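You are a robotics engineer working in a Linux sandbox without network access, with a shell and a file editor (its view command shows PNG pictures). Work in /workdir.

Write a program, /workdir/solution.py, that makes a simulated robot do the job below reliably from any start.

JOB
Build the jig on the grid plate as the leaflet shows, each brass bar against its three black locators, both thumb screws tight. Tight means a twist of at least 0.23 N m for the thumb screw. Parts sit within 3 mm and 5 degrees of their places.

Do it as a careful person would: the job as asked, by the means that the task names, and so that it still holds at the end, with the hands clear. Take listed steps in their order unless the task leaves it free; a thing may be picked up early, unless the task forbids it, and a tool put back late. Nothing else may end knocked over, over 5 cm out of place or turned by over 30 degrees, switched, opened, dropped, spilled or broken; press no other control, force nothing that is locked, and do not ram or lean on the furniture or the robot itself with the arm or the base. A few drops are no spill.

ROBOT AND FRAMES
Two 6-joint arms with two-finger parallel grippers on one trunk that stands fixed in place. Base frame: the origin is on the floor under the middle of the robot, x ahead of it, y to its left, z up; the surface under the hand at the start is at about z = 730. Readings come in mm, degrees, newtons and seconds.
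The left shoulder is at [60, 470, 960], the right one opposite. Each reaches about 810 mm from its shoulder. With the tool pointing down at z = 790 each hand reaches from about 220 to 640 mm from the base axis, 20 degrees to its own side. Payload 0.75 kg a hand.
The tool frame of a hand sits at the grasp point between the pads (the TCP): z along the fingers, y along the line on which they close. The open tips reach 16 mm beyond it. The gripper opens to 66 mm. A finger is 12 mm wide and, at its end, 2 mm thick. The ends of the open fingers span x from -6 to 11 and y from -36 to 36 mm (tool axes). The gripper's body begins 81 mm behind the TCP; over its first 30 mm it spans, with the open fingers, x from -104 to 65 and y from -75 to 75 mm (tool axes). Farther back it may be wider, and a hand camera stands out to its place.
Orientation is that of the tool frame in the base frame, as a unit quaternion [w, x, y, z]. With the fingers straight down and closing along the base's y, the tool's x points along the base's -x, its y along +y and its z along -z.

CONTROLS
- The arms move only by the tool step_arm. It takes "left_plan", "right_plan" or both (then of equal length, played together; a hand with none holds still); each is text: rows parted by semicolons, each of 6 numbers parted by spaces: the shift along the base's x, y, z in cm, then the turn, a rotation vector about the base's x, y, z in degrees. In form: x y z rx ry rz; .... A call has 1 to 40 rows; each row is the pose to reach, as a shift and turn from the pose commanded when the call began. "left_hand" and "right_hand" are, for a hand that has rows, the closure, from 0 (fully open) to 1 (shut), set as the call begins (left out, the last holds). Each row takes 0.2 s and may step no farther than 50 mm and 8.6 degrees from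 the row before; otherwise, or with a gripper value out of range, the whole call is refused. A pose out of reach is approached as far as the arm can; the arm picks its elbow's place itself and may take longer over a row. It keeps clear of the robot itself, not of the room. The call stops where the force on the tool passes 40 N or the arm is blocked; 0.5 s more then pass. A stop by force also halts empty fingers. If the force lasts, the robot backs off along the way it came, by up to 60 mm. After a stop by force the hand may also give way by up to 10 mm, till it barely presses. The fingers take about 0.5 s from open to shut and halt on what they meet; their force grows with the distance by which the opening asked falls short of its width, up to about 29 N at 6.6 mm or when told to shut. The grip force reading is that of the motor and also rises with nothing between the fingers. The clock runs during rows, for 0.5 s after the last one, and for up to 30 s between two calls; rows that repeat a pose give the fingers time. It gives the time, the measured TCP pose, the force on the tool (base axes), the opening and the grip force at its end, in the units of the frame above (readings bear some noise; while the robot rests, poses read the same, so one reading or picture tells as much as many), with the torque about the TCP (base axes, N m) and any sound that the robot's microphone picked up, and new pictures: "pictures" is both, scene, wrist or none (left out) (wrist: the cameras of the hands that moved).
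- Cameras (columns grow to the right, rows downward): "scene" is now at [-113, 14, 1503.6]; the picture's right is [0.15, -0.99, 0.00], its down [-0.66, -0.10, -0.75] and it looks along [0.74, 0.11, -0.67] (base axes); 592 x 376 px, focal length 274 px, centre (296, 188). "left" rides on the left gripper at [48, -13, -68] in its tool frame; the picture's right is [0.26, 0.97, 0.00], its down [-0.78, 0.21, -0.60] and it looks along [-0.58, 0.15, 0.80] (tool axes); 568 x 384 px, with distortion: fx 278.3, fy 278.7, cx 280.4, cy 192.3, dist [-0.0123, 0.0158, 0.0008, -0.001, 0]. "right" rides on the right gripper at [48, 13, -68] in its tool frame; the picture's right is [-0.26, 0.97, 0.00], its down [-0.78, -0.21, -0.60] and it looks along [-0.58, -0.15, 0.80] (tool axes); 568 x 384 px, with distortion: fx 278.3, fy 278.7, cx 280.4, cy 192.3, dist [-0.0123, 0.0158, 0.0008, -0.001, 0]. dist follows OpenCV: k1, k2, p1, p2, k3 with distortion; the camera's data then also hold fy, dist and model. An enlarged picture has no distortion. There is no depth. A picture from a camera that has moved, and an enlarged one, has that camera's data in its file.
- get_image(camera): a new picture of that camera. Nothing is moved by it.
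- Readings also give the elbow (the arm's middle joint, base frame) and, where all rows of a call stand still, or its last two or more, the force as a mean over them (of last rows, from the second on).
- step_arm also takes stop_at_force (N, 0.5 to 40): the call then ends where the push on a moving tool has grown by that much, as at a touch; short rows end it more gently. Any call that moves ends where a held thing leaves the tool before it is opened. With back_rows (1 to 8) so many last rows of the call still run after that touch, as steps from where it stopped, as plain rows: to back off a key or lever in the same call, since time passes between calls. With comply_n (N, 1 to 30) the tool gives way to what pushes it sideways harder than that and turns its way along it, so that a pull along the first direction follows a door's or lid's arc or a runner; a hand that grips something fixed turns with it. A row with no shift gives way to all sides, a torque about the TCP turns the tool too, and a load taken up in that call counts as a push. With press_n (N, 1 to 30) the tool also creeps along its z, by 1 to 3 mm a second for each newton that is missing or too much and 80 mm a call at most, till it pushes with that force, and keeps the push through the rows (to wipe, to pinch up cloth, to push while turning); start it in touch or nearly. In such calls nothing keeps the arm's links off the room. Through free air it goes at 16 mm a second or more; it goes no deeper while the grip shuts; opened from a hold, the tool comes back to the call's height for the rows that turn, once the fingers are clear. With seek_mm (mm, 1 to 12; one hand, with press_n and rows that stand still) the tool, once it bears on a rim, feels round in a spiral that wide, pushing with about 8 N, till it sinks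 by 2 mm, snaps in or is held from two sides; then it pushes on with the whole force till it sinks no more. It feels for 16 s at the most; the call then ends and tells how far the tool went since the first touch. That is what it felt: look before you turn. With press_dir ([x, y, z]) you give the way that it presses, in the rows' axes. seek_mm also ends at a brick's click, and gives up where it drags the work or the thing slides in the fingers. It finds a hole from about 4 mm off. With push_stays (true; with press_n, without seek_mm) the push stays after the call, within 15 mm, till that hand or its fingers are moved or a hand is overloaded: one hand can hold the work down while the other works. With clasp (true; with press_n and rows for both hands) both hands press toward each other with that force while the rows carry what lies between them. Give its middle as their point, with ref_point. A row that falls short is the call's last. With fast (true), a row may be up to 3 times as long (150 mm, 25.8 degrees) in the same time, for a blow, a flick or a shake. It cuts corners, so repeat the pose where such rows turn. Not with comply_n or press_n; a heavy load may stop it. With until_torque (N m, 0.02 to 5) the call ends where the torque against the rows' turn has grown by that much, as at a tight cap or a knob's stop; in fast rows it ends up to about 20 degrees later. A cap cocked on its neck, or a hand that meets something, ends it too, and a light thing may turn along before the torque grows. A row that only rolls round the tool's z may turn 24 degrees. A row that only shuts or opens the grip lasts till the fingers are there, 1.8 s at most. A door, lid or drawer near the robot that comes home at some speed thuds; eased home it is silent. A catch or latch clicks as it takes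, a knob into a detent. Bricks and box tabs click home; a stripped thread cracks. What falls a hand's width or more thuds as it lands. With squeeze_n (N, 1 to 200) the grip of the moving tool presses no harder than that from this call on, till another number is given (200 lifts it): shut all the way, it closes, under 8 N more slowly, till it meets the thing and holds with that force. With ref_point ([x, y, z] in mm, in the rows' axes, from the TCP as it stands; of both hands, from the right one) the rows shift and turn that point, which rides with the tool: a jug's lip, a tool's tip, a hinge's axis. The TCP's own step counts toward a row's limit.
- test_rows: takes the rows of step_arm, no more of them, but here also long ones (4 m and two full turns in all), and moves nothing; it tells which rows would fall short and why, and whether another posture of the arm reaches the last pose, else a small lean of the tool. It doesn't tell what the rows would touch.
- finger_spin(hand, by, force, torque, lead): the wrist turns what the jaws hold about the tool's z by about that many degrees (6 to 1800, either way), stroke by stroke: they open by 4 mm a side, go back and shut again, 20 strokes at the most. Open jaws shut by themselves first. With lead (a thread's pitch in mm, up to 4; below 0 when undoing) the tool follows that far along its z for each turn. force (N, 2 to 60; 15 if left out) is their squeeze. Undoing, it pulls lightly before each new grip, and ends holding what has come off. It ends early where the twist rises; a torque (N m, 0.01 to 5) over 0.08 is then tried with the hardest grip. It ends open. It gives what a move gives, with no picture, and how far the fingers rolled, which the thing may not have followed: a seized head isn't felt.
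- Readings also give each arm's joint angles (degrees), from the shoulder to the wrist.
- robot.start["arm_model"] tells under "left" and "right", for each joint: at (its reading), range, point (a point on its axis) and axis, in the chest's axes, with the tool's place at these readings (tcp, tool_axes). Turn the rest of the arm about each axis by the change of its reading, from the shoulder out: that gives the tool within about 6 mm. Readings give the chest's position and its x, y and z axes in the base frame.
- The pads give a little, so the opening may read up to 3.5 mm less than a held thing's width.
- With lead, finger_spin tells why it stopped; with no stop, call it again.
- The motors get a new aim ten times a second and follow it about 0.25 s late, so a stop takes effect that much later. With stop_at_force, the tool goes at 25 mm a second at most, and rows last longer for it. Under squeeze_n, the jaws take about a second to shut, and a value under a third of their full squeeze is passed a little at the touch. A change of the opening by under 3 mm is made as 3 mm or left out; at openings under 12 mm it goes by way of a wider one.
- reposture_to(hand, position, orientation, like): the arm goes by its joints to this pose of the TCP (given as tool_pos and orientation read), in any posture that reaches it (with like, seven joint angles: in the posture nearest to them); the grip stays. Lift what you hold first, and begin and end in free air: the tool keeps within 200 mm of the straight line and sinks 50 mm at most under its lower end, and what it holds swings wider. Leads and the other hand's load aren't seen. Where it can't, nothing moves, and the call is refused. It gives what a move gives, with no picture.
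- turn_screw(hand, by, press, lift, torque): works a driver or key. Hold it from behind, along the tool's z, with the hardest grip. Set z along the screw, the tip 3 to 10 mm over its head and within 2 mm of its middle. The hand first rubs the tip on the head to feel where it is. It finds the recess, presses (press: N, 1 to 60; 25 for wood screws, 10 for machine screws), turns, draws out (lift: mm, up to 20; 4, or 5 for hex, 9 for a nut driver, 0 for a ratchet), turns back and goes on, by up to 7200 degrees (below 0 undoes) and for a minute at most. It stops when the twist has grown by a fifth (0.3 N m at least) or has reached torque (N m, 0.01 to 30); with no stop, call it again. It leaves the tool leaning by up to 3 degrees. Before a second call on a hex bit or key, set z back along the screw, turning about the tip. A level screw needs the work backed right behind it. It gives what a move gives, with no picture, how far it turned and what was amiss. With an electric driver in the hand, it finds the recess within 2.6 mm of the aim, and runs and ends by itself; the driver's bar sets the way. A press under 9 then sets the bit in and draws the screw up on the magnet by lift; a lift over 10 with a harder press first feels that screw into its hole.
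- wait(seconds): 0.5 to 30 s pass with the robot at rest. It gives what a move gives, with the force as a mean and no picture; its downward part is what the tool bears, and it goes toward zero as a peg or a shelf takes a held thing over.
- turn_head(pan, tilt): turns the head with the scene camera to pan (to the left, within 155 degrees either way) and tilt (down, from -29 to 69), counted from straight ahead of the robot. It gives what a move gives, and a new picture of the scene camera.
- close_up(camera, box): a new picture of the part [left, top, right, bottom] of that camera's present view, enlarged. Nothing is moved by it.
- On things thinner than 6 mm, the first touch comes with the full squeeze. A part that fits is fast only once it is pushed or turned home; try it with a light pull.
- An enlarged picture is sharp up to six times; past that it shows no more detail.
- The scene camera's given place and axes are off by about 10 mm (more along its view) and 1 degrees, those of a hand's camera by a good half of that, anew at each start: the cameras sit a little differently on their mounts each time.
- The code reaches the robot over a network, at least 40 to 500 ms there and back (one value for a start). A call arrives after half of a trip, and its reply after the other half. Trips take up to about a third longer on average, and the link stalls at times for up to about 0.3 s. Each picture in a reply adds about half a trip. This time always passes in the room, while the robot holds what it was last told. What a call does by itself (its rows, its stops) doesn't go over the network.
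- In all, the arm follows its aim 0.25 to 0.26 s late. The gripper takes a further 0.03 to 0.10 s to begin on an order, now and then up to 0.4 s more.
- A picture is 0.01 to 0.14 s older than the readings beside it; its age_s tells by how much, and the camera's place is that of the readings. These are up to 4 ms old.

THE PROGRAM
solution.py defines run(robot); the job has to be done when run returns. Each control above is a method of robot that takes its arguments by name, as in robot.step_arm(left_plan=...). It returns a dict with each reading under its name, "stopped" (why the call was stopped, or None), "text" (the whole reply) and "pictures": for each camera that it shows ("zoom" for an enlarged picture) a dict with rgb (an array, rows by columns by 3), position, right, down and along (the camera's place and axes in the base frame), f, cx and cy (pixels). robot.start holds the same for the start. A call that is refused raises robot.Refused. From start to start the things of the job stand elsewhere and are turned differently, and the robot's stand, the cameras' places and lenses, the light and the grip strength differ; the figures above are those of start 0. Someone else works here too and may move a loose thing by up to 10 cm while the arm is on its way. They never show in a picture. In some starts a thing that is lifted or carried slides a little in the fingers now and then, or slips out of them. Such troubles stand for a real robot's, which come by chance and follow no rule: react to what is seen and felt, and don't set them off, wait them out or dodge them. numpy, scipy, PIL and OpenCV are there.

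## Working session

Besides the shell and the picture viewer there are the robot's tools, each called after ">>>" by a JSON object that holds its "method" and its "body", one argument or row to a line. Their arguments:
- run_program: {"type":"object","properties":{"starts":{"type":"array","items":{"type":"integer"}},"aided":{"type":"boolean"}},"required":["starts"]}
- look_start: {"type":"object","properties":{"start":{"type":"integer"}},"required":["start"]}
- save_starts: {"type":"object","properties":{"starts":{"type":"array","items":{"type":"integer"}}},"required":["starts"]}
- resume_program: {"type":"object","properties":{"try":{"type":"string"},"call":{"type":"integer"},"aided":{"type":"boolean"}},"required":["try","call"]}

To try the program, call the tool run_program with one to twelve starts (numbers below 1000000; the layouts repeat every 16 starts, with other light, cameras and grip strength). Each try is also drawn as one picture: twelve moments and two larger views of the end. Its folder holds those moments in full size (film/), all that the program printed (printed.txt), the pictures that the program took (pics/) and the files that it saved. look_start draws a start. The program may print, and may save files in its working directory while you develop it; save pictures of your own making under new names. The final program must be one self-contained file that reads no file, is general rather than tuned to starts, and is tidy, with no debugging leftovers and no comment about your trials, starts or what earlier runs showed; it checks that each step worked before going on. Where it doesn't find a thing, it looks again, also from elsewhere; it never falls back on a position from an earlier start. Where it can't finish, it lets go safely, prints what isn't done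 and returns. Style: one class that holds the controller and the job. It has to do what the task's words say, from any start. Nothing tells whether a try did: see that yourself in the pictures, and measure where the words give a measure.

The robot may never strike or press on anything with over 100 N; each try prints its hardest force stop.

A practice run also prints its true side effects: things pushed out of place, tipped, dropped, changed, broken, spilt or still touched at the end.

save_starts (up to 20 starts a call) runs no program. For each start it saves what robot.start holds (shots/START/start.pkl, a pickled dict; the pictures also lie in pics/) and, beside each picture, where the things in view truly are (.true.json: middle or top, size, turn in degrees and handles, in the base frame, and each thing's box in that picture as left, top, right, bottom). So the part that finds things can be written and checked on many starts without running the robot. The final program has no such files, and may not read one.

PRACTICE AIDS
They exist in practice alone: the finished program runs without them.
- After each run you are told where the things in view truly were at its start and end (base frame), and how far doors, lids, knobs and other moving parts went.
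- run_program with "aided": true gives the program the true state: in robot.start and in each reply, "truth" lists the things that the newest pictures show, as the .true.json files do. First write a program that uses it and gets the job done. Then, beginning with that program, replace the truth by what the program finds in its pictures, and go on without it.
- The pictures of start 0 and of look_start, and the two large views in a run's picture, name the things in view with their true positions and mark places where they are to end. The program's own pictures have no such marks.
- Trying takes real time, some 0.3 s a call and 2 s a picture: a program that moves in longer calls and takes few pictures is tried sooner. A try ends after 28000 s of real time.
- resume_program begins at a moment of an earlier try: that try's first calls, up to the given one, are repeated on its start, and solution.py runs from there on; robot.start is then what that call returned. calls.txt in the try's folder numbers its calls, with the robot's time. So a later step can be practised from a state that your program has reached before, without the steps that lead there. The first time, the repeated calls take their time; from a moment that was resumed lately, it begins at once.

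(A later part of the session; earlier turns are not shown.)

```bash
cd /workdir; cat src/a_geometry.py src/b_shapes.py src/c_vision.py
```

```text
"""Builds the two-station jig on the grid plate.

Lengths are in mm, angles in radians. The world frame is the plate's: origin in the middle of its
top, x away from the red stripe, y to the left. Poses are 4 x 4 matrices.
"""
from functools import cache
from types import SimpleNamespace as Record

import cv2
import numpy as np
from scipy.ndimage import gaussian_filter1d
from scipy.optimize import least_squares
from scipy.sparse.csgraph import dijkstra
from scipy.spatial import ConvexHull, cKDTree
from scipy.spatial.transform import Rotation

DEG = np.pi / 180
X, Y, Z = np.eye(3)


# ---------------------------------------------------------------- poses

def spin(axis, angle):
    """Rotation matrices about a coordinate axis (0, 1 or 2)."""
    matrix = np.zeros(np.shape(angle) + (3, 3))
    i, j = (axis + 1) % 3, (axis + 2) % 3
    matrix[..., axis, axis] = 1
    matrix[..., i, i] = matrix[..., j, j] = np.cos(angle)
    matrix[..., j, i] = np.sin(angle)
    matrix[..., i, j] = -np.sin(angle)
    return matrix


def frame(rotation=np.eye(3), origin=(0, 0, 0)):
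    pose = np.zeros(np.broadcast_shapes(np.shape(rotation)[:-2], np.shape(origin)[:-1]) + (4, 4))
    pose[..., :3, :3], pose[..., :3, 3], pose[..., 3, 3] = rotation, origin, 1
    return pose


def inverse(pose):
    back = np.swapaxes(pose[..., :3, :3], -1, -2)
    return frame(back, -(back @ pose[..., :3, 3:])[..., 0])


def carry(pose, points):
    """Points (n x 3) taken along by a pose, or by each of many poses."""
    return np.asarray(points) @ np.swapaxes(pose[..., :3, :3], -1, -2) + pose[..., None, :3, 3]


def shifted(pose, offset):
    return frame(pose[..., :3, :3], pose[..., :3, 3] + offset)


def nudged(pose, twist):
    """The pose shifted by twist[:3] and turned about its own origin by twist[3:]."""
    return frame(Rotation.from_rotvec(twist[3:]).as_matrix() @ pose[:3, :3], pose[:3, 3] + twist[:3])


def twist_to(goal, pose):
    turn = Rotation.from_matrix(goal[:3, :3] @ pose[:3, :3].T).as_rotvec()
    return np.r_[goal[:3, 3] - pose[:3, 3], turn]


def length(vector):
    return np.linalg.norm(vector, axis=-1)


def unit(vector):
    return vector / (length(vector)[..., None] + 1e-12)


def heading(vector):
    return np.arctan2(vector[..., 1], vector[..., 0])


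def wrap(angle, period=2 * np.pi):
    return (angle + period / 2) % period - period / 2


def ramp(value, low, high):
    return np.clip((value - low) / (high - low), 0, 1)


def pointing(position, azimuth, tilt):
    """Tool pose with level jaws, the fingers leaning by tilt from straight down toward azimuth."""
    return frame(spin(2, azimuth) @ spin(1, np.pi - tilt), position)


def mesh(*ranges):
    return [axis.ravel() for axis in np.meshgrid(*ranges, indexing="ij")]


# ---------------------------------------------------------------- the arms

UPPER_ARM, FOREARM, HAND = np.array([59.55, 0, 300]), 300.0, 199.7
ELBOW_STRAIGHT = np.arctan2(UPPER_ARM[0], UPPER_ARM[2])
JOINT_LOW = np.array([-120, -98, 21, -174, 6, -174]) * DEG
JOINT_HIGH = np.array([120, 72, 150, 174, 122, 174]) * DEG
READ_JOINTS = [0, 1, 3, 4, 5, 6]


def links(sign, q):
    """Turn of the shoulder, upper arm, forearm, rolled forearm and hand."""
    q = np.moveaxis(q, -1, 0)
    waist = spin(2, sign * q[0])
    forearm = waist @ spin(1, q[1] + q[2] - np.pi / 2)
    rolled = forearm @ spin(0, sign * q[3])
    hand = rolled @ spin(1, q[4]) @ spin(0, sign * q[5]) @ spin(1, np.pi / 2)
    return waist, waist @ spin(1, q[1]), forearm, rolled, hand


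def forward(sign, q):
    """Tool pose relative to the shoulder; sign is -1 for the left arm and 1 for the right."""
    _, upper, forearm, _, hand = links(sign, q)
    return frame(hand, upper @ UPPER_ARM + forearm[..., 0] * FOREARM + hand[..., 2] * HAND)


def jacobian(sign, q):
    waist, upper, forearm, rolled, hand = links(sign, q)
    axes = np.array([sign * Z, waist[:, 1], waist[:, 1], sign * forearm[:, 0], rolled[:, 1], sign * hand[:, 2]])
    from_wrist = hand[:, 2] * HAND
    from_elbow = from_wrist + forearm[:, 0] * FOREARM
    levers = [from_elbow + upper @ UPPER_ARM] * 2 + [from_elbow] + [from_wrist] * 3
    return np.vstack([np.cross(axes, levers).T, axes.T])


def backward(sign, pose):
    """Joint angles for tool poses relative to the shoulder, with the elbow up and the wrist pitch positive."""
    wrist = pose[..., :3, 3] - HAND * pose[..., :3, 2]
    upper = length(UPPER_ARM)
    bend = np.arccos(np.clip((length(wrist) ** 2 - upper ** 2 - FOREARM ** 2) / (2 * upper * FOREARM), -1, 1))
    slope = np.arctan2(length(wrist[..., :2]), wrist[..., 2])
    lift = slope - np.arctan2(FOREARM * np.sin(bend), upper + FOREARM * np.cos(bend)) - ELBOW_STRAIGHT
    elbow = bend + ELBOW_STRAIGHT
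    rest = (spin(1, np.pi / 2 - lift - elbow) @ spin(2, -heading(wrist)) @ pose[..., :3, :3]
            @ spin(1, -np.pi / 2))
    roll = np.arctan2(rest[..., 1, 0], -rest[..., 2, 0])
    pitch = np.arccos(np.clip(rest[..., 0, 0], -1, 1))
    turn = np.arctan2(rest[..., 0, 1], rest[..., 0, 2])
    return np.stack([sign * heading(wrist), lift, elbow, sign * roll, pitch, sign * turn], -1)


def sag_and_friction(sign, q):
    """How far each joint's aim must lead it: against gravity, and against friction on top of that."""
    _, upper, forearm, _, hand = links(sign, q)
    out = spin(2, sign * q[0])[:, 0] / 1000
    levers = np.array([upper @ UPPER_ARM, forearm[:, 0] * FOREARM, hand[:, 2] * HAND]) @ out
    on_shoulder, on_elbow = levers @ [1, 0.55, 0.15], levers @ [0, 1, 0.3]
    on_wrist = jacobian(sign, q)[2, 3:5] / 1000
    sag = [0, -0.055 - 3.217 * on_shoulder, 0.087 - 2.16 * on_elbow, 4 * on_wrist[0], 1.6 * on_wrist[1], 0]
    friction = [0.31, 0.155 + 1.6 * abs(on_shoulder), 0.43, 0.22, 0.08, 0.4]
    return np.array(sag) * DEG, np.array(friction) * DEG


# ---------------------------------------------------------------- shapes

def solid(points, colour, rough=None, skin=None):
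    """A convex piece: its corners, bounding planes, points spread over its surface and a ball round it."""
    points = np.array(points, float)
    planes = np.unique(ConvexHull(points if rough is None else rough).equations.round(4) + 0.0, axis=0)
    middle = (points.min(0) + points.max(0)) / 2
    return Record(points=points, planes=planes, colour=colour, skin=skin, middle=middle,
                  radius=length(points - middle).max(), hides=True)


def rings(profile, count):
    angle = np.arange(count) * 2 * np.pi / count
    return np.vstack([np.c_[r * np.cos(angle), r * np.sin(angle), np.full(count, z)] for z, r in profile])


def spread(low, high, pitch):
    return np.linspace(low, high, 2 + int(abs(high - low) / pitch))


def cylinder(diameter, low, high, colour, foot=0.3, top=1.2):
    r = diameter / 2
    skin = np.vstack([rings([(z, r) for z in spread(low, high, 6)], 14), rings([(low, r / 2), (high, r / 2)], 5)])
    return solid(rings([(low, r - foot), (low + foot, r), (high - top, r), (high, r - top)], 48), colour,
                 rings([(low, r), (high, r)], 18), skin)


def sphere(diameter, height, colour):
    def points(count):
        angle = np.linspace(0.15, np.pi - 0.15, count // 2)
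        return rings(np.c_[height + np.cos(angle) * diameter / 2, np.sin(angle) * diameter / 2], count)
    return solid(points(32), colour, points(12), points(10))


def shell(x, y, z, pitch):
    """Points on the faces of a box."""
    points = np.transpose(mesh(*(spread(*span, pitch) for span in (x, y, z))))
    return points[((points == points.min(0)) | (points == points.max(0))).any(1)]


def box(x, y, z, colour, pitch=None):
    return solid(np.transpose(mesh(x, y, z)), colour, skin=pitch and shell(x, y, z, pitch))


def peg(diameter, height, colour, *extra):
    return [cylinder(diameter, 0, height, colour), cylinder(9.8, -PIN, 0.4, "steel", 1.0, 0.1), *extra]


def part_kind(name, count, pieces, width, is_round=True):
    """A kind of part. The jaws take its first piece, of that width; the ends of that piece are drawn too."""
    body, skin = pieces[0], np.vstack([piece.skin for piece in pieces])
    low, high = body.skin[:, 2].min(), body.skin[:, 2].max()
    ends = [body.points[abs(body.points[:, 2] - end) < 1.6] for end in (low, high)]
    ends = [Record(points=end, colour=body.colour, hides=False) for end in ends]
    volumes = [ConvexHull(piece.points).volume for piece in pieces]
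    return Record(name=name, count=count, pieces=pieces, drawn=pieces + ends, width=width, is_round=is_round,
                  skin=skin, low=low, high=high, foot=skin[:, 2].min(), middle=body.middle, colour=body.colour,
                  radius=length(skin - body.middle).max(), hover=max(40, 25 - skin[:, 2].min()),
                  balance=np.average([piece.middle for piece in pieces], 0, volumes))


PIN = 12.0
STRAP_CORNERS = [(x * end, y, z) for end in (-1, 1) for y in (-12, 12) for x, z in ((40, 0), (40, 7.5), (30, 12))]
BAR = part_kind("brass bar", 2, [box((-50, 50), (-16, 16), (0, 16), "brass", 7)], 32, False)
STRAP = part_kind("strap", 2, [solid(STRAP_CORNERS, "orange", skin=shell((-40, 40), (-12, 12), (0, 12), 7))],
                  24, False)
STRAP.drawn += [Record(points=rings([(z, 4.5)], 32), colour="hole", hides=False) for z in (0, 12)]
PAD = part_kind("pad", 4, peg(22, 12, "blue"), 22)
POST = part_kind("heel post", 2, peg(20, 28, "green"), 20)
RED_PIN = part_kind("red pin", 1, peg(18, 40, "red"), 18)
BALL = part_kind("datum ball", 1, peg(20, 14, "brass", cylinder(7.5, 13.6, 22, "steel", 0.1, 0.1),
                                      sphere(16, 28, "steel")), 20)
LOCATOR = part_kind("locator", 6, peg(28, 26, "black"), 28)
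SCREW = part_kind("thumb screw", 2, [cylinder(30.2, 6, 20, "steel", 0.7, 1.5), cylinder(7.5, -46, 0.4, "steel", 0.8, 0.1),
                                     cylinder(16, 0, 6.4, "steel", 0.3, 0.1)], 30)
KINDS = [BAR, STRAP, PAD, POST, RED_PIN, BALL, LOCATOR, SCREW]

TABLE_TOP, BOARD_TOP, RACK_TOP, BLOCK_TOP = -32.0, -20.0, -6.0, 11.0
FIXTURES = [box((-400, 420), (-700, 700), (-90, TABLE_TOP), "table"),
            box((-99, 221), (-400, 400), (-60, BOARD_TOP), "wood"),
            box((-85, 85), (-145, 145), (-60, 0), "grey"),
            box((228, 330), (-230, 230), (-60, 300), "leaflet")]
for _side in (-1, 1):
    FIXTURES += [box((-81, -41), (170 * _side, 390 * _side), (-60, RACK_TOP), "white"),
                 box((-19, 21), (170 * _side, 330 * _side), (-60, RACK_TOP), "white"),
                 box((-19, 21), (350 * _side, 390 * _side), (-60, BLOCK_TOP), "white"),
                 box((-93, -66), (126 * _side, 153 * _side), (-60, -12), "black"),
                 box((66, 93), (126 * _side, 153 * _side), (-60, -12), "black")]
STRIPE = box((-87, -72), (-112, 112), (-16, 1), "red")
PLATE_HOLES = np.transpose(mesh(np.arange(-2, 3) * 30.0, np.arange(-4, 5) * 30.0, [0]))
RACK_HOLES = np.array([(x, y * side, RACK_TOP) for side in (-1, 1) for x, count in ((-61, 4), (1, 3))
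                       for y in 190 + 60 * np.arange(count)])
BLOCK_HOLES = np.array([(1, 370 * side, BLOCK_TOP) for side in (-1, 1)])
HOLES = np.vstack([PLATE_HOLES, RACK_HOLES])
BORES = HOLES - 0.6 * Z  # where the holes look dark, below their chamfers
ORIGIN = np.eye(4)

# Sections of a finger: z in the tool frame, its span along x, and along y from the jaw's place outward.
FINGER = [(16, (-1.7, 8.2), (0.1, 1.6)), (-12, (-11.6, 13.8), (2.9, 14.1)), (-30, (-18, 18), (4.7, 22)),
          (-81, (-32, 30), (4.7, 40))]
KNUCKLE = [(-27, (8, 24), (2, 30)), (-48, (8, 31), (2, 32))]


def finger_pieces(opening, sections=FINGER):
    return [solid([(x, side * (opening / 2 + y), z) for z, xs, ys in pair for x in xs for y in ys], "finger")
            for pair in zip(sections, sections[1:]) for side in (-1, 1)]


HAND_BODY = np.vstack([shell((-22, 22), (-75, 75), (-105, -81), 16), shell((-32, 32), (-40, 40), (-200, -81), 24),
                       shell((-104, -40), (-24, 24), (-145, -101), 16),
                       carry(frame(spin(1, -36 * DEG), (54, 0, -77)), shell((-12, 12), (-28, 28), (-13, 11), 10))])


def finger_points(opening):
    """Points on the faces of both fingers."""
    points = []
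    for sections, pitch in ((FINGER[:2], 5), (FINGER[1:], 12), (KNUCKLE, 12)):
        table = np.array([(z, *xs, *ys) for z, xs, ys in sections])[::-1]
        for z in spread(table[0, 0], table[-1, 0], pitch):
            x0, x1, y0, y1 = (np.interp(z, table[:, 0], column) for column in table.T[1:])
            points.append(np.transpose(mesh([x0, (x0 + x1) / 2, x1], [y0 + opening / 2, y1 + opening / 2], [z])))
    return np.vstack([np.vstack(points), np.vstack(points) * [1, -1, 1]])


def distance(points, bodies, far=30.0):
    """From each point to the nearest of the bodies (pieces and pose), at most far; below 0 inside."""
    flat = points.reshape(-1, 3)
    nearest, low, high = np.full(len(flat), far), flat.min(0) - far, flat.max(0) + far
    for pieces, pose in bodies:
        for piece in pieces:
            corners = carry(pose, piece.points)
            first, last = corners.min(0), corners.max(0)
            if (first < high).all() and (last > low).all():
                near = np.flatnonzero(flat[:, 2] < last[2] + far)
                for axis in (0, 1):
                    near = near[abs(2 * flat[near, axis] - first[axis] - last[axis]) < last[axis] - first[axis] + 2 * far]
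                planes = piece.planes @ inverse(pose)
                gaps = (planes[:, :3] @ flat[near].T + planes[:, 3:]).max(0)
                nearest[near] = np.minimum(nearest[near], gaps)
    return nearest.reshape(points.shape[:-1])


def cast(eye, ways, pieces, pose, grow=0.0):
    """How far rays from the eye go till they meet a piece, which one (-1 for none) and its normal there."""
    start, ways = (eye - pose[:3, 3]) @ pose[:3, :3], ways @ pose[:3, :3]
    depth, which, normals = np.full(len(ways), np.inf), np.full(len(ways), -1), np.zeros(ways.shape)
    for index, piece in enumerate(pieces):
        toward = piece.middle - start
        near = np.flatnonzero(toward @ toward - (ways @ toward) ** 2 < (piece.radius + 2 * grow + 0.1) ** 2)
        rate = piece.planes[:, :3] @ ways[near].T + 1e-12
        reach = (grow - piece.planes[:, :3] @ start - piece.planes[:, 3])[:, None] / rate
        entries = np.where(rate < 0, reach, 0)
        enter, leave = entries.max(0), np.where(rate > 0, reach, np.inf).min(0)
        hit = (enter < leave) & (enter < depth[near])
        depth[near[hit]], which[near[hit]] = enter[hit], index
        normals[near[hit]] = piece.planes[entries[:, hit].argmax(0), :3]
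    return depth, which, normals @ pose[:3, :3].T


def hidden(eye, points, bodies, grow=0.0):
    """Which points the bodies, grown by some millimetres, hide from the eye."""
    covered, ways, span = np.zeros(len(points), bool), unit(points - eye), length(points - eye)
    for pieces, pose in bodies:
        covered |= cast(eye, ways, pieces, pose, grow)[0] < span - 0.7 - 2 * grow
    return covered


# ---------------------------------------------------------------- pictures

def camera_pose(picture):
    left, _, right = np.linalg.svd(np.transpose([picture[axis] for axis in ("right", "down", "along")]))
    return frame(left @ right, picture["position"])


def make_view(picture, pose, white=np.ones(3)):
    """A picture without lens distortion, scaled so that the plate's grey is 1, and its camera."""
    rgb, f, centre = picture["rgb"], picture["f"], np.array([picture["cx"], picture["cy"]])
    if picture.get("dist") is not None and np.any(picture["dist"]):
        ideal, real = (np.array([[f, 0, centre[0]], [0, fy, centre[1]], [0, 0, 1]]) for fy in (f, picture["fy"]))
        rgb = cv2.undistort(rgb, real, np.asarray(picture["dist"], float), None, ideal)
    return Record(rgb=(rgb / white).astype(np.float32), f=f, centre=centre, pose=pose, blockers=[])


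def project(view, points):
    local = (points - view.pose[:3, 3]) @ view.pose[:3, :3]
    return local[..., :2] / np.maximum(local[..., 2:], 5) * view.f + view.centre


def rays(view, pixels):
    flat = (np.asarray(pixels) - view.centre) / view.f
    return unit(np.concatenate([flat, np.ones_like(flat[..., :1])], -1)) @ view.pose[:3, :3].T


def on_level(view, pixels, z):
    ray = rays(view, pixels)
    return view.pose[:3, 3] + ray * ((z - view.pose[2, 3]) / ray[..., 2])[..., None]


def in_picture(view, pixels, margin):
    return ((pixels > margin) & (pixels < np.array(view.rgb.shape[1::-1]) - 1 - margin)).all(-1)


def sample(image, pixels):
    grid = pixels.reshape(len(pixels), -1, 2).astype(np.float32)
    values = cv2.remap(image, grid, None, cv2.INTER_LINEAR, borderMode=cv2.BORDER_REPLICATE)
    return values.reshape(pixels.shape[:-1] + image.shape[2:])


def hole_blobs(view):
    """Middles of the dark round spots on a bright ground."""
    grey = cv2.GaussianBlur(view.rgb.mean(2), (0, 0), 0.6)
    ground = cv2.morphologyEx(grey, cv2.MORPH_CLOSE, np.ones((35, 35), np.uint8))
    ratio = grey / (ground + 1e-3)
    _, labels, stats, _ = cv2.connectedComponentsWithStats((ratio < 0.58).astype(np.uint8))
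    bright, found = 0.35 * np.percentile(ground, 98), []
    for label, (x, y, w, h, area) in enumerate(stats):
        if not 6 <= area <= 900 or not in_picture(view, np.array([[x, y], [x + w, y + h]]), 2).all():
            continue
        window = np.s_[y - 2:y + h + 2, x - 2:x + w + 2]
        spot = cv2.dilate((labels[window] == label).astype(np.uint8), np.ones((3, 3)))
        m = cv2.moments((ramp(ratio[window], 0.85, 0.55) * spot).astype(np.float32))
        spread = np.sqrt(max(m["mu20"] * m["mu02"] - m["mu11"] ** 2, 1e-9)) / m["m00"]
        if ground[window].mean() > bright and m["m00"] > 0.85 * 4 * np.pi * spread:
            found.append((x - 2 + m["m10"] / m["m00"], y - 2 + m["m01"] / m["m00"]))
    return np.reshape(found, (-1, 2))


def match_holes(view, blobs, holes, pose, gates):
    """Moves the camera till the holes lie on the blobs: its pose and the pairs of indices."""
    tree, trial = cKDTree(blobs), Record(**{**vars(view), "pose": pose})
    lens = np.array([[view.f, 0, view.centre[0]], [0, view.f, view.centre[1]], [0, 0, 1]])
    for gate in gates:
        gap, nearest = tree.query(project(trial, holes))
        used = np.flatnonzero(gap < gate)
        if len(used) < 6:
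            return pose, used[:0], used[:0]
        back = inverse(trial.pose)
        turn, shift = cv2.solvePnPRefineLM(holes[used], blobs[nearest[used]], lens, None,
                                           cv2.Rodrigues(back[:3, :3])[0], back[:3, 3:].copy())
        trial.pose = inverse(frame(cv2.Rodrigues(turn)[0], shift.ravel()))
    return trial.pose, used, nearest[used]


def locate_grid(view, height):
    """The camera's pose over the plate, given its rough pose over a level plate at that height."""
    blobs = hole_blobs(view)
    if len(blobs) < 20:
        return None
    spots = on_level(view, blobs, height)
    tree, best = cKDTree(spots), (0, None)
    for middle in spots:
        ways = spots[abs(length(spots - middle) - 60) < 5] - middle
        for way in ways:
            plate = frame(spin(2, heading(way)), middle)
            stripe = sample(view.rgb, project(view, carry(plate, np.transpose(mesh([-78], range(-90, 91, 20), [0])))))
            score = np.sum(tree.query(carry(plate, PLATE_HOLES))[0] < 6) + 5 * likeness(stripe, "red").mean()
            best = max(best, (score, plate), key=lambda pair: pair[0])
    if best[0] < 30:
        return None
    pose = match_holes(view, blobs, PLATE_HOLES, inverse(best[1]) @ view.pose, (8, 5, 3, 2))[0]
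    pose, used, _ = match_holes(view, blobs, BORES, pose, (6, 4, 2, 1.5))
    return pose if len(used) >= 28 else None


def search_holes(view, blobs):
    """The camera pose, some degrees from the view's, that best explains which holes are seen."""
    eye, tree, trials = view.pose[:3, 3], cKDTree(blobs), []
    toward, seen = unit(PLATE_HOLES - eye), rays(view, blobs)
    for ray in seen[np.argsort(length(blobs - np.median(blobs, 0)))[:6]]:
        for hole in toward[toward @ ray > np.cos(14 * DEG)]:
            for roll in np.arange(-12, 13, 3) * DEG:
                turn = Rotation.from_rotvec(hole * roll) * Rotation.from_rotvec(np.cross(ray, hole))
                pose = nudged(view.pose, np.r_[0, 0, 0, turn.as_rotvec()])
                gaps = tree.query(project(Record(**{**vars(view), "pose": pose}), PLATE_HOLES))[0]
                trials.append((np.exp(-gaps ** 2 / 30).sum(), pose))
    best = (-np.inf, view.pose)
    for _, pose in sorted(trials, key=lambda trial: -trial[0])[:50]:
        pose = match_holes(view, blobs, PLATE_HOLES, pose, (7, 5, 4, 3, 2))[0]
        pixels = project(Record(**{**vars(view), "pose": pose}), HOLES)
        met = tree.query(pixels)[0] < 2
        blank = in_picture(view, pixels, 6) & (sample(view.rgb, pixels).mean(1) > 0.4 * np.percentile(view.rgb, 95))
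        score = met.sum() - np.sum(blank & ~met) - length(pose[:3, 3] - eye) / 15
        best = max(best, (score, pose), key=lambda pair: pair[0])
    return best[1]


def outline(view, pieces, pose):
    """Points on the visible outline of each piece, with their outward normals in the picture."""
    eye, found = view.pose[:3, 3], []
    for index, piece in enumerate(pieces):
        corners = carry(pose, piece.points)
        pixels = project(view, corners)
        hull = cv2.convexHull(pixels.astype(np.float32), returnPoints=False)[:, 0]
        sides = pixels[np.roll(hull, -1)] - pixels[hull]
        way = np.r_[0, np.cumsum(length(sides))]
        marks = np.arange(0.5, way[-1], max(2.0, way[-1] / 90))
        side = np.searchsorted(way, marks) - 1
        share = ((marks - way[side]) / (way[side + 1] - way[side]))[:, None]
        points = corners[hull[side]] * (1 - share) + corners[np.roll(hull, -1)[side]] * share
        normals = unit(sides[side]) @ [[0, -1], [1, 0]]
        shown = in_picture(view, project(view, points), 5)
        shown &= ~hidden(eye, points, [([other for other in pieces if other is not piece and other.hides], pose)])
        found.append((points[shown], normals[shown], np.full(shown.sum(), index)))
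    points, normals, owner = (np.concatenate(column) for column in zip(*found))
    shown = ~hidden(eye, points, view.blockers, 0.4)
    return points[shown], normals[shown], owner[shown]


def find_edges(view, pixels, normals, colours, reach):
    """Along each normal, the offset of the likeliest edge of a thing of that colour, and its weight."""
    steps = np.arange(-reach - 4, reach + 4.1, 0.5)
    lines = pixels[:, None] + steps[:, None] * normals[:, None]
    across = normals[:, None] @ [[0, 1], [-1, 0]]
    profile = sum(sample(view.rgb, lines + k * across) for k in (-1, 0, 1)) / 3
    slope = length(gaussian_filter1d(profile, 1.6, axis=1, order=1))
    contrast = slope / np.sqrt(profile.mean(2) + 0.1)
    member = np.zeros_like(slope)
    for colour in set(colours):
        member[colours == colour] = likeness(profile[colours == colour], colour)
    inside, outside = np.roll(member, 4, 1), np.roll(member, -4, 1)
    weight = ramp(contrast, 0.004, 0.012) * contrast / (contrast + 0.015) * (0.1 + 0.9 * inside) * (1 - 0.5 * outside)
    before, after = np.roll(slope, 1, 1), np.roll(slope, -1, 1)
    weight *= (slope >= before) & (slope > after) & (abs(steps) <= reach)
    rows, best = np.arange(len(pixels)), np.argmax(weight / (1 + (2 * steps / reach) ** 2), 1)
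    fine = 0.25 * (after - before)[rows, best] / np.maximum((2 * slope - before - after)[rows, best], 1e-9)
    return steps[best] + np.clip(fine, -0.25, 0.25), weight[rows, best]


def fit_shape(pieces, pose, views, prior, reaches=(8, 5, 3, 2)):
    """Moves the pieces till their outlines lie on the edges in the views.

    Each view brings its blockers; prior(pose) gives further residuals in units of their spread.
    Returns the pose and how well its outline is borne out, from 0 to 1.
    """
    colours, support = np.array([piece.colour for piece in pieces]), 0.0
    for reach in reaches:
        rows, offsets, weights = [], [], []
        for view in views:
            points, normals, owner = outline(view, pieces, pose)
            if len(points) > 5:
                pixels = project(view, points)
                offset, weight = find_edges(view, pixels, normals, colours[owner], reach)
                pull = np.transpose([((project(view, points + 0.1 * axis) - pixels) * normals).sum(1) * 10
                                     for axis in (X, Y, Z)])
                rows.append(np.c_[pull, np.cross(points - pose[:3, 3], pull)])
                offsets.append(offset)
                weights.append(weight)
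        if not rows:
            return pose, 0.0
        rows, offsets, weights = map(np.concatenate, (rows, offsets, weights))
        strain = prior(pose)
        sizes = np.array([0.1] * 3 + [0.003] * 3)
        bend = np.transpose([(prior(nudged(pose, step)) - strain) / step.sum() for step in np.diag(sizes)])
        damping = np.diag([1 / 15] * 3 + [1 / 0.3] * 3) ** 2
        step = np.zeros(6)
        for spread in np.geomspace(reach, reach / 5, 4):
            trust = weights / (1 + ((offsets - rows @ step) / spread) ** 2) ** 2 / max(reach / 2, 1) ** 2
            step = np.linalg.solve(rows.T @ (trust[:, None] * rows) + bend.T @ bend + damping,
                                   rows.T @ (trust * offsets) - bend.T @ strain)
        pose = nudged(pose, step)
        support = np.mean(np.minimum(2.5 * weights, 1) * np.exp(-(offsets - rows @ step) ** 2))
    return pose, support


def hue_saturation_value(rgb):
    red, green, blue = np.moveaxis(rgb, -1, 0)
    value = np.maximum(np.maximum(red, green), blue)
    hue = np.arctan2(np.sqrt(3) * (green - blue), 2 * red - green - blue) / DEG
    return hue, (value - np.minimum(np.minimum(red, green), blue)) / (value + 0.04), value


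# Middle and half width of the hue, and the saturation below which it counts for nothing.
PAINTS = {"blue": (223, 12, 0.45), "green": (131, 28, 0.25), "red": (0, 9, 0.42), "orange": (23, 8, 0.56),
          "brass": (44, 9, 0.5)}


def likeness(rgb, colour):
    """From 0 to 1, how far these pixels have that colour."""
    hue, saturation, value = hue_saturation_value(rgb)
    if colour in ("finger", "hole"):
        return ramp(value, 0.7, 0.5)
    if colour == "black":
        return ramp(value, 0.62, 0.5) * ramp(saturation * (value + 0.04), 0.1, 0.06)
    if colour == "steel":
        return ramp(saturation, 0.25, 0.16) * ramp(value, 0.25, 0.42)
    middle, width, least = PAINTS[colour]
    return ramp(abs(wrap(hue - middle, 360)), width + 5, width) * ramp(saturation, least, least + 0.12)
```

```bash
cd /workdir; cat src/d_finder.py src/e_grips.py src/f_job.py
```

```text
# ---------------------------------------------------------------- finding parts

def crop(view, point, reach):
    """The part of the view within reach of a point, at about a pixel to the millimetre."""
    sharp = view.f / max((point - view.pose[:3, 3]) @ view.pose[:3, 2], 40)
    scale = min(1.0, 1.1 / sharp)
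    half = int(reach * sharp * scale)
    centre = (view.centre - np.round(project(view, point))) * scale + half
    rgb = view.rgb if scale > 0.7 else cv2.GaussianBlur(view.rgb, (0, 0), 0.4 / scale)
    rgb = cv2.warpAffine(rgb, np.c_[scale * np.eye(2), centre - scale * view.centre], (2 * half, 2 * half))
    return Record(rgb=rgb, f=view.f * scale, centre=centre, pose=view.pose, blockers=view.blockers)


def weigh_colours(view, colours):
    """Gives the view, for each colour, how far each pixel speaks for (1) or against (-1) a part of it."""
    shape, eye = view.rgb.shape[:2], view.pose[:3, 3]
    view.ways = rays(view, np.dstack(np.meshgrid(range(shape[1]), range(shape[0]))))
    ways = view.ways.reshape(-1, 3)
    depth, which, normals = cast(eye, ways, FIXTURES, ORIGIN)
    spots = eye + ways * np.minimum(depth, 3000)[:, None]
    ground = np.array([piece.colour for piece in FIXTURES] + ["none"])[which]
    level = normals[:, 2] > 0.5
    value, expected = view.rgb.max(2).ravel(), np.zeros(len(ways), np.float32)
    for face in [(ground == name) & (level == top) for name in ("grey", "white") for top in (False, True)]:
        expected[face] = np.percentile(value[face], 60) if face.any() else 0
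    to_hole = cKDTree(np.vstack([HOLES, BLOCK_HOLES])).query(spots, distance_upper_bound=12)[0]
    marks = {"black": (ground == "black") | (to_hole < 6), "steel": (ground == "black") | (to_hole < 6),
             "red": distance(spots, [([STRIPE], ORIGIN)], 1.0) < 0,
             "blue": length(abs(spots) - [30, 60, 0]) < 9.5, "brass": length(abs(spots) - [0, 90, 0]) < 9.5}
    blind = (value == 0) | (ground == "leaflet") | (ground == "none") | (abs(spots[:, :2]) > [240, 560]).any(1)
    for pieces, pose in view.blockers:
        if pieces is not FIXTURES:
            reach = cast(eye, ways, pieces, pose, 1.0)[0]
            blind |= (reach < depth) & (pieces[0].colour == "finger")
            depth = np.minimum(depth, reach)
    view.depth, view.evidence = depth.reshape(shape), {}
    smooth, patch = cv2.GaussianBlur(view.rgb, (0, 0), 0.6), np.ones((5, 5), np.uint8)
    painted = np.max([likeness(smooth, colour) for colour in PAINTS], 0)
    for colour in colours:
        evidence = likeness(smooth, colour)
        against = (1 - 0.6 * painted) * np.where(ground == "white", 0.6, 1).reshape(shape)
        if colour == "steel":
            expected = expected.reshape(shape)
            low, high = cv2.erode(expected, patch), cv2.dilate(expected, patch)
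            plain = np.where(high == 0, 0, ramp(value.reshape(shape) / (low + 1e-3), 0.7, 0.88))
            shady = (high > 0) & (low < 0.8 * high) | (high > 0) & ~level.reshape(shape)
            against *= np.where(shady, 1 - 0.85 * evidence, 1)
            evidence = evidence * (1 - plain) * ~shady
        evidence = evidence - (1 - evidence) * against
        marked = cv2.dilate(marks.get(colour, blind).reshape(shape).astype(np.uint8), patch[:3, :3]) > 0
        view.evidence[colour] = np.where(blind.reshape(shape) | marked & (evidence > -0.5), 0, evidence).astype(np.float32)
    return view


def attitudes(kind):
    """Turns in which a part may rest, each with a name and how unlikely it is."""
    if not kind.is_round:
        level = [(spin(2, yaw), "level", 0.0) for yaw in np.arange(0, 180, 7.5) * DEG]
        rolled = [(spin(2, yaw) @ spin(0, roll * DEG), "askew", 0.12) for yaw in np.arange(0, 180, 15) * DEG
                  for roll in (-30, 30, 90, -90)]
        return level + rolled
    slopes = [(77, 0.0), (90, 0.0), (104, 0.04), (62, 0.04), (40, 0.08)] if kind is SCREW else [
        (90, 0.02), (112, 0.03), (70, 0.05), (16, 0.05), (42, 0.1)]
    askew = [(spin(2, yaw) @ spin(1, slope * DEG), "askew", cost) for slope, cost in slopes
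             for yaw in np.arange(0, 360, 12 if kind is SCREW else 20 if slope > 20 else 45) * DEG]
    return [(np.eye(3), "level", 0.0), (spin(0, np.pi), "inverted", 0.02)] + askew


def stamp_search(kind, view, pixel, depth, slack):
    """Lays the part's outline in each attitude over the evidence near a pixel; best fits first."""
    eye, found = view.pose[:3, 3], []
    middle = eye + rays(view, pixel) * depth
    half = int(kind.radius * view.f / ((middle - eye) @ view.pose[:3, 2]) * 1.15) + 4
    size = (2 * (half + slack) + 1,) * 2
    move = np.c_[np.eye(2), half + slack - np.asarray(pixel, float)]
    colours = {piece.colour for piece in kind.pieces}
    patches = {colour: cv2.warpAffine(view.evidence[colour], move, size) for colour in colours}
    for turn, stance, cost in attitudes(kind):
        pose = frame(turn, middle - turn @ kind.middle)
        stamps = {colour: np.zeros((2 * half + 1,) * 2, np.float32) for colour in colours}
        for piece in sorted(kind.pieces, key=lambda piece: -length(carry(pose, [piece.middle])[0] - eye)):
            hull = cv2.convexHull(((project(view, carry(pose, piece.points)) - pixel + half) * 16).astype(np.int32))
            for colour in colours:
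                cv2.fillConvexPoly(stamps[colour], hull, float(colour == piece.colour), shift=4)
        stamps[kind.colour] -= 0.25 * (cv2.dilate(stamps[kind.colour], np.ones((7, 7))) - stamps[kind.colour])
        score = sum(cv2.matchTemplate(patches[colour] + (colour != kind.colour) * np.float32(0.4),
                                      stamps[colour], cv2.TM_CCORR) for colour in colours)
        _, best, _, place = cv2.minMaxLoc(score)
        found.append((best * (1 - cost), turn, stance, cost, pixel + np.array(place) - slack))
    return sorted(found, key=lambda entry: -entry[0])


def lay_down(kind, turn, view, pixel, supports):
    """The pose in which the part, brought down along the pixel's ray, first touches a support."""
    ray = rays(view, pixel)
    heights = np.arange(75, TABLE_TOP, -1.5)
    middles = view.pose[:3, 3] + ray * ((heights - view.pose[2, 3]) / min(ray[2], -0.1))[:, None]
    poses = frame(turn, middles - turn @ kind.middle)
    gaps = distance(carry(poses, kind.skin[::2]), supports, 2.0).min(1)
    free = np.flatnonzero(gaps[:np.argmax(np.r_[gaps < -3.5, True])] > -0.7)
    return poses[free[-1] if len(free) else 0]


def rest_gaps(kind, pose, stance, supports):
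    """How far the part is from resting; one that is askew needs its body and both sides of its weight held up."""
    points = carry(pose, kind.skin)
    gaps = distance(points, supports, 12.0)
    if stance != "askew":
        return gaps.min(keepdims=True)
    side = (points - carry(pose, [kind.balance])) @ unit(pose[:3, 2] * [1, 1, 0])
    return np.array([gaps[:len(kind.pieces[0].skin)].min(), (gaps + np.maximum(side, 0)).min(),
                     (gaps + np.maximum(-side, 0)).min()])


def stance_prior(kind, start, stance, supports):
    """What is known of a resting part, as residuals for fit_shape."""
    def prior(pose):
        lean = (pose[:3, 2] - start[:3, 2]) / (25 * DEG if stance == "askew" else 0.5 * DEG)
        if stance == "seated":
            return np.r_[lean, (pose[:3, 3] - start[:3, 3]) / 1.0]
        return np.r_[lean, rest_gaps(kind, pose, stance, supports)]
    return prior


def coverage(kind, pose, view):
    """The evidence under the part and the area that it shows (square mm), how well its shading fits, and where."""
    pixels = project(view, carry(pose, kind.skin))
    low, high = np.maximum(pixels.min(0) - 4, 0).astype(int), np.maximum(pixels.max(0) + 6, 1).astype(int)
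    window = np.s_[low[1]:high[1], low[0]:high[0]]
    shape = view.depth[window].shape
    if min(shape) < 3:
        return Record(total=0.0, area=1.0, shading=0.0, window=window, mask=np.zeros(shape, bool))
    depth, which, normals = cast(view.pose[:3, 3], view.ways[window].reshape(-1, 3), kind.pieces, pose)
    which = np.where(depth.reshape(shape) < view.depth[window] + 1.5, which.reshape(shape), -1)
    total = sum((view.evidence[piece.colour][window][which == index] + 0.3 * (piece.colour != kind.colour)).sum()
                for index, piece in enumerate(kind.pieces))
    rim = (cv2.dilate((which >= 0).astype(np.uint8), np.ones((7, 7))) > 0) & (which < 0)
    total -= 0.5 * np.maximum(view.evidence[kind.colour][window][rim], 0).sum()
    core = cv2.erode((which == 0).astype(np.uint8), np.ones((4, 4))) > 0
    shading = 0.0
    if core.sum() > 20:
        light, upward = np.log(view.rgb[window][core].sum(1) + 0.1), normals[core.ravel(), 2]
        shading = np.cov(light, upward)[0, 1] / np.hypot(light.std(), 0.03) / np.hypot(upward.std(), 0.05)
    pixel_area = ((pose[:3, 3] - view.pose[:3, 3]) @ view.pose[:3, 2] / view.f) ** 2
    telling = max(np.sum((which >= 0) & (view.evidence[kind.colour][window] != 0)), 0.4 * np.sum(which >= 0), 1)
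    return Record(total=total * pixel_area, area=telling * pixel_area, shading=shading, window=window, mask=which >= 0)


def locate(kind, view, coarse, pixel, supports, slack=14, guesses=()):
    """The part that best explains the evidence near a pixel of the coarse view, fitted to the sharp one."""
    depth = length(on_level(coarse, pixel, -10) - coarse.pose[:3, 3])
    if guesses:
        depth = length(carry(guesses[0].pose, [kind.middle])[0] - coarse.pose[:3, 3])
    stamps, starts = stamp_search(kind, coarse, pixel, depth, slack), []
    for score, turn, stance, cost, place in stamps:
        fresh = all(turn[:, 2] @ pose[:3, 2] < 0.978 or stance != other for pose, other, _ in starts)
        if fresh and score >= stamps[0][0] - 0.45 * abs(stamps[0][0]) and (len(starts) < 9 or stance != "askew"):
            starts.append((lay_down(kind, turn, coarse, place, supports), stance, cost))
    if kind.is_round:
        holes = BLOCK_HOLES + [0, 0, 15] if kind is SCREW else HOLES
        misses = length(project(coarse, holes + kind.middle) - stamps[0][4])
        starts += [(frame(origin=hole), "seated", -0.03) for hole in holes[misses < 7]]
    starts += [(guess.pose, guess.stance, guess.cost) for guess in guesses]
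    scale, found = max(1.0, 0.6 * view.f / coarse.f), []
    for start, stance, cost in starts:
        pose, support = fit_shape(kind.drawn, start, [view], stance_prior(kind, start, stance, supports),
                                  (5 * scale, 3 * scale, 2 * scale, 2))
        seen, loose = coverage(kind, pose, coarse), length(rest_gaps(kind, pose, stance, supports)) * (stance != "seated")
        score = max(seen.total, 1) * (0.6 + support) * (1 - cost) * (1 + 0.3 * seen.shading) / (1 + (loose / 5) ** 2)
        found.append(Record(kind=kind, pose=pose, stance=stance, cost=cost, support=support,
                            fill=seen.total / seen.area, area=seen.area, shading=seen.shading, score=score))
    return sorted(found, key=lambda part: -part.score)


def take_out(part, view):
    """Removes a part that has been found from the view's evidence."""
    seen = coverage(part.kind, part.pose, view)
    if seen.mask.any():
        mask = cv2.dilate(seen.mask.astype(np.uint8), np.ones((4, 4))) > 0
        for colour, evidence in view.evidence.items():
            evidence[seen.window][mask] = -0.3 if colour == part.kind.colour else -0.05


def find_parts(view, wanted, known, supports):
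    """Looks all over the view for so many parts of each kind, besides the known ones."""
    weigh_colours(view, {kind.colour for kind in KINDS})
    found = []
    for part in known:
        take_out(part, view)
    for kind, count in wanted:
        size = int(0.8 * kind.width * view.f / length(view.pose[:3, 3])) | 1
        tried, hits = np.ones(view.depth.shape, np.float32), []
        for _ in range(count + 4):
            paint = np.maximum(view.evidence[kind.colour], 0)
            strength = (cv2.blur(paint, (size, size)) - 0.7 * cv2.blur(paint, (4 * size + 1,) * 2)) * tried
            _, peak, _, pixel = cv2.minMaxLoc(strength)
            if peak < 0.15 or sum(part.fill > 0.55 for part in hits) >= count:
                break
            part = locate(kind, view, view, np.array(pixel), supports, int(kind.radius * 0.6) + 4)[0]
            cv2.circle(tried, pixel, size // 2, 0, -1)
            if part.fill > 0.2 and part.support > 0.35:
                hits.append(part)
                take_out(part, view)
        found += sorted(hits, key=lambda part: -part.score)[:count]
    return found


# ---------------------------------------------------------------- holds

PINCH = np.array([3, 0, 9.0])


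def spins(kind):
    """The turns about its own z that leave a part looking the same."""
    return frame(spin(2, np.arange(0, 360, 10 if kind.is_round else 180) * DEG))


@cache
def grips(name):
    """Poses of the tool in the frame of a part, with the PINCH point in it, and how poorly each holds."""
    kind = next(kind for kind in KINDS if kind.name == name)
    if kind.is_round:
        tilts = np.r_[np.arange(-170, -60, 10), np.arange(-60, 60, 5), np.arange(60, 181, 10)] * DEG
        tilt, place = mesh(tilts, np.arange(kind.high, kind.low - 1, -max(2, kind.high / 9)))
        poses = pointing(np.outer(place, Z), 0, tilt) @ frame(origin=-PINCH)
        face = np.outer(np.arange(kind.low + 0.25, kind.high - 1, 0.5), Z)
        enough, cost = 26, 2.0 * (tilt < 0) * (tilt > -70 * DEG) + ((place - kind.middle[2]) / 20) ** 2
    else:
        tilt, place, height = mesh(np.arange(-55, 56, 5) * DEG, np.arange(-24, 25, 4), kind.high - np.arange(0, 7, 2))
        poses = pointing(np.outer(place, X) + np.outer(height, Z), 0, tilt) @ frame(origin=-PINCH)
        face = np.transpose(mesh(np.arange(-35, 36), [0], np.arange(0.5, kind.high)))
        enough, cost = 130, (place / (9 if kind is BAR else 20)) ** 2 + 1.0 * (tilt < 0)
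    x, _, z = np.moveaxis(carry(inverse(poses), face), -1, 0)
    on_pad = (z < 16) & (z > -4) & (abs(x - 3) < 5 + 0.2 * (16 - z))
    share = np.minimum(on_pad.sum(1) / enough, 1)
    usable = share > 0.4
    return poses[usable], (cost + 6 * (1 - share) ** 2)[usable]


def touching(kind, turn, spot):
    """The pose of a part, so turned, with its middle over the spot and its lowest point level with it."""
    return frame(turn, spot - turn @ kind.middle - ((kind.skin - kind.middle) @ turn[2]).min() * Z)


def resting_poses(kind, spot):
    """Ways to put a part down at a spot, each with the risk that it doesn't stay so."""
    slope = (77 if kind is SCREW else 90) * DEG * kind.is_round
    turns = [(spin(2, yaw) @ spin(1, slope), "askew" if slope else "level", 1.0)
             for yaw in np.arange(0, 360 if kind.is_round else 180, 30) * DEG]
    if kind.is_round and kind is not SCREW:
        turns.append((np.eye(3), "level", 1.5))
    for turn, stance, risk in turns:
        yield Record(pose=touching(kind, turn, spot), stance=stance, risk=risk)

# ---------------------------------------------------------------- the leaflet

TIGHT = 0.23  # N m


def leaflet_steps():
    """The places of the parts, step by step; within a step, those farthest from the robot come first."""
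    def slots(kind, x, y, z=0, yaw=0):
        return [Record(kind=kind, pose=frame(spin(2, yaw), (x, side * y, z)), part=None, failures=0,
                       stance="seated" if kind.is_round else "level") for side in ((1, -1) if y else (1,))]
    return [slots(PAD, 30, 60) + slots(PAD, -30, 60),
            slots(LOCATOR, 60, 60) + slots(LOCATOR, 30, 30) + slots(LOCATOR, -30, 30),
            slots(RED_PIN, 60, 0) + slots(BALL, -60, 0) + slots(POST, 0, 120),
            slots(BAR, -4, 60, 12), slots(STRAP, 0, 90, 28, np.pi / 2), slots(SCREW, 0, 90, 40)]
```

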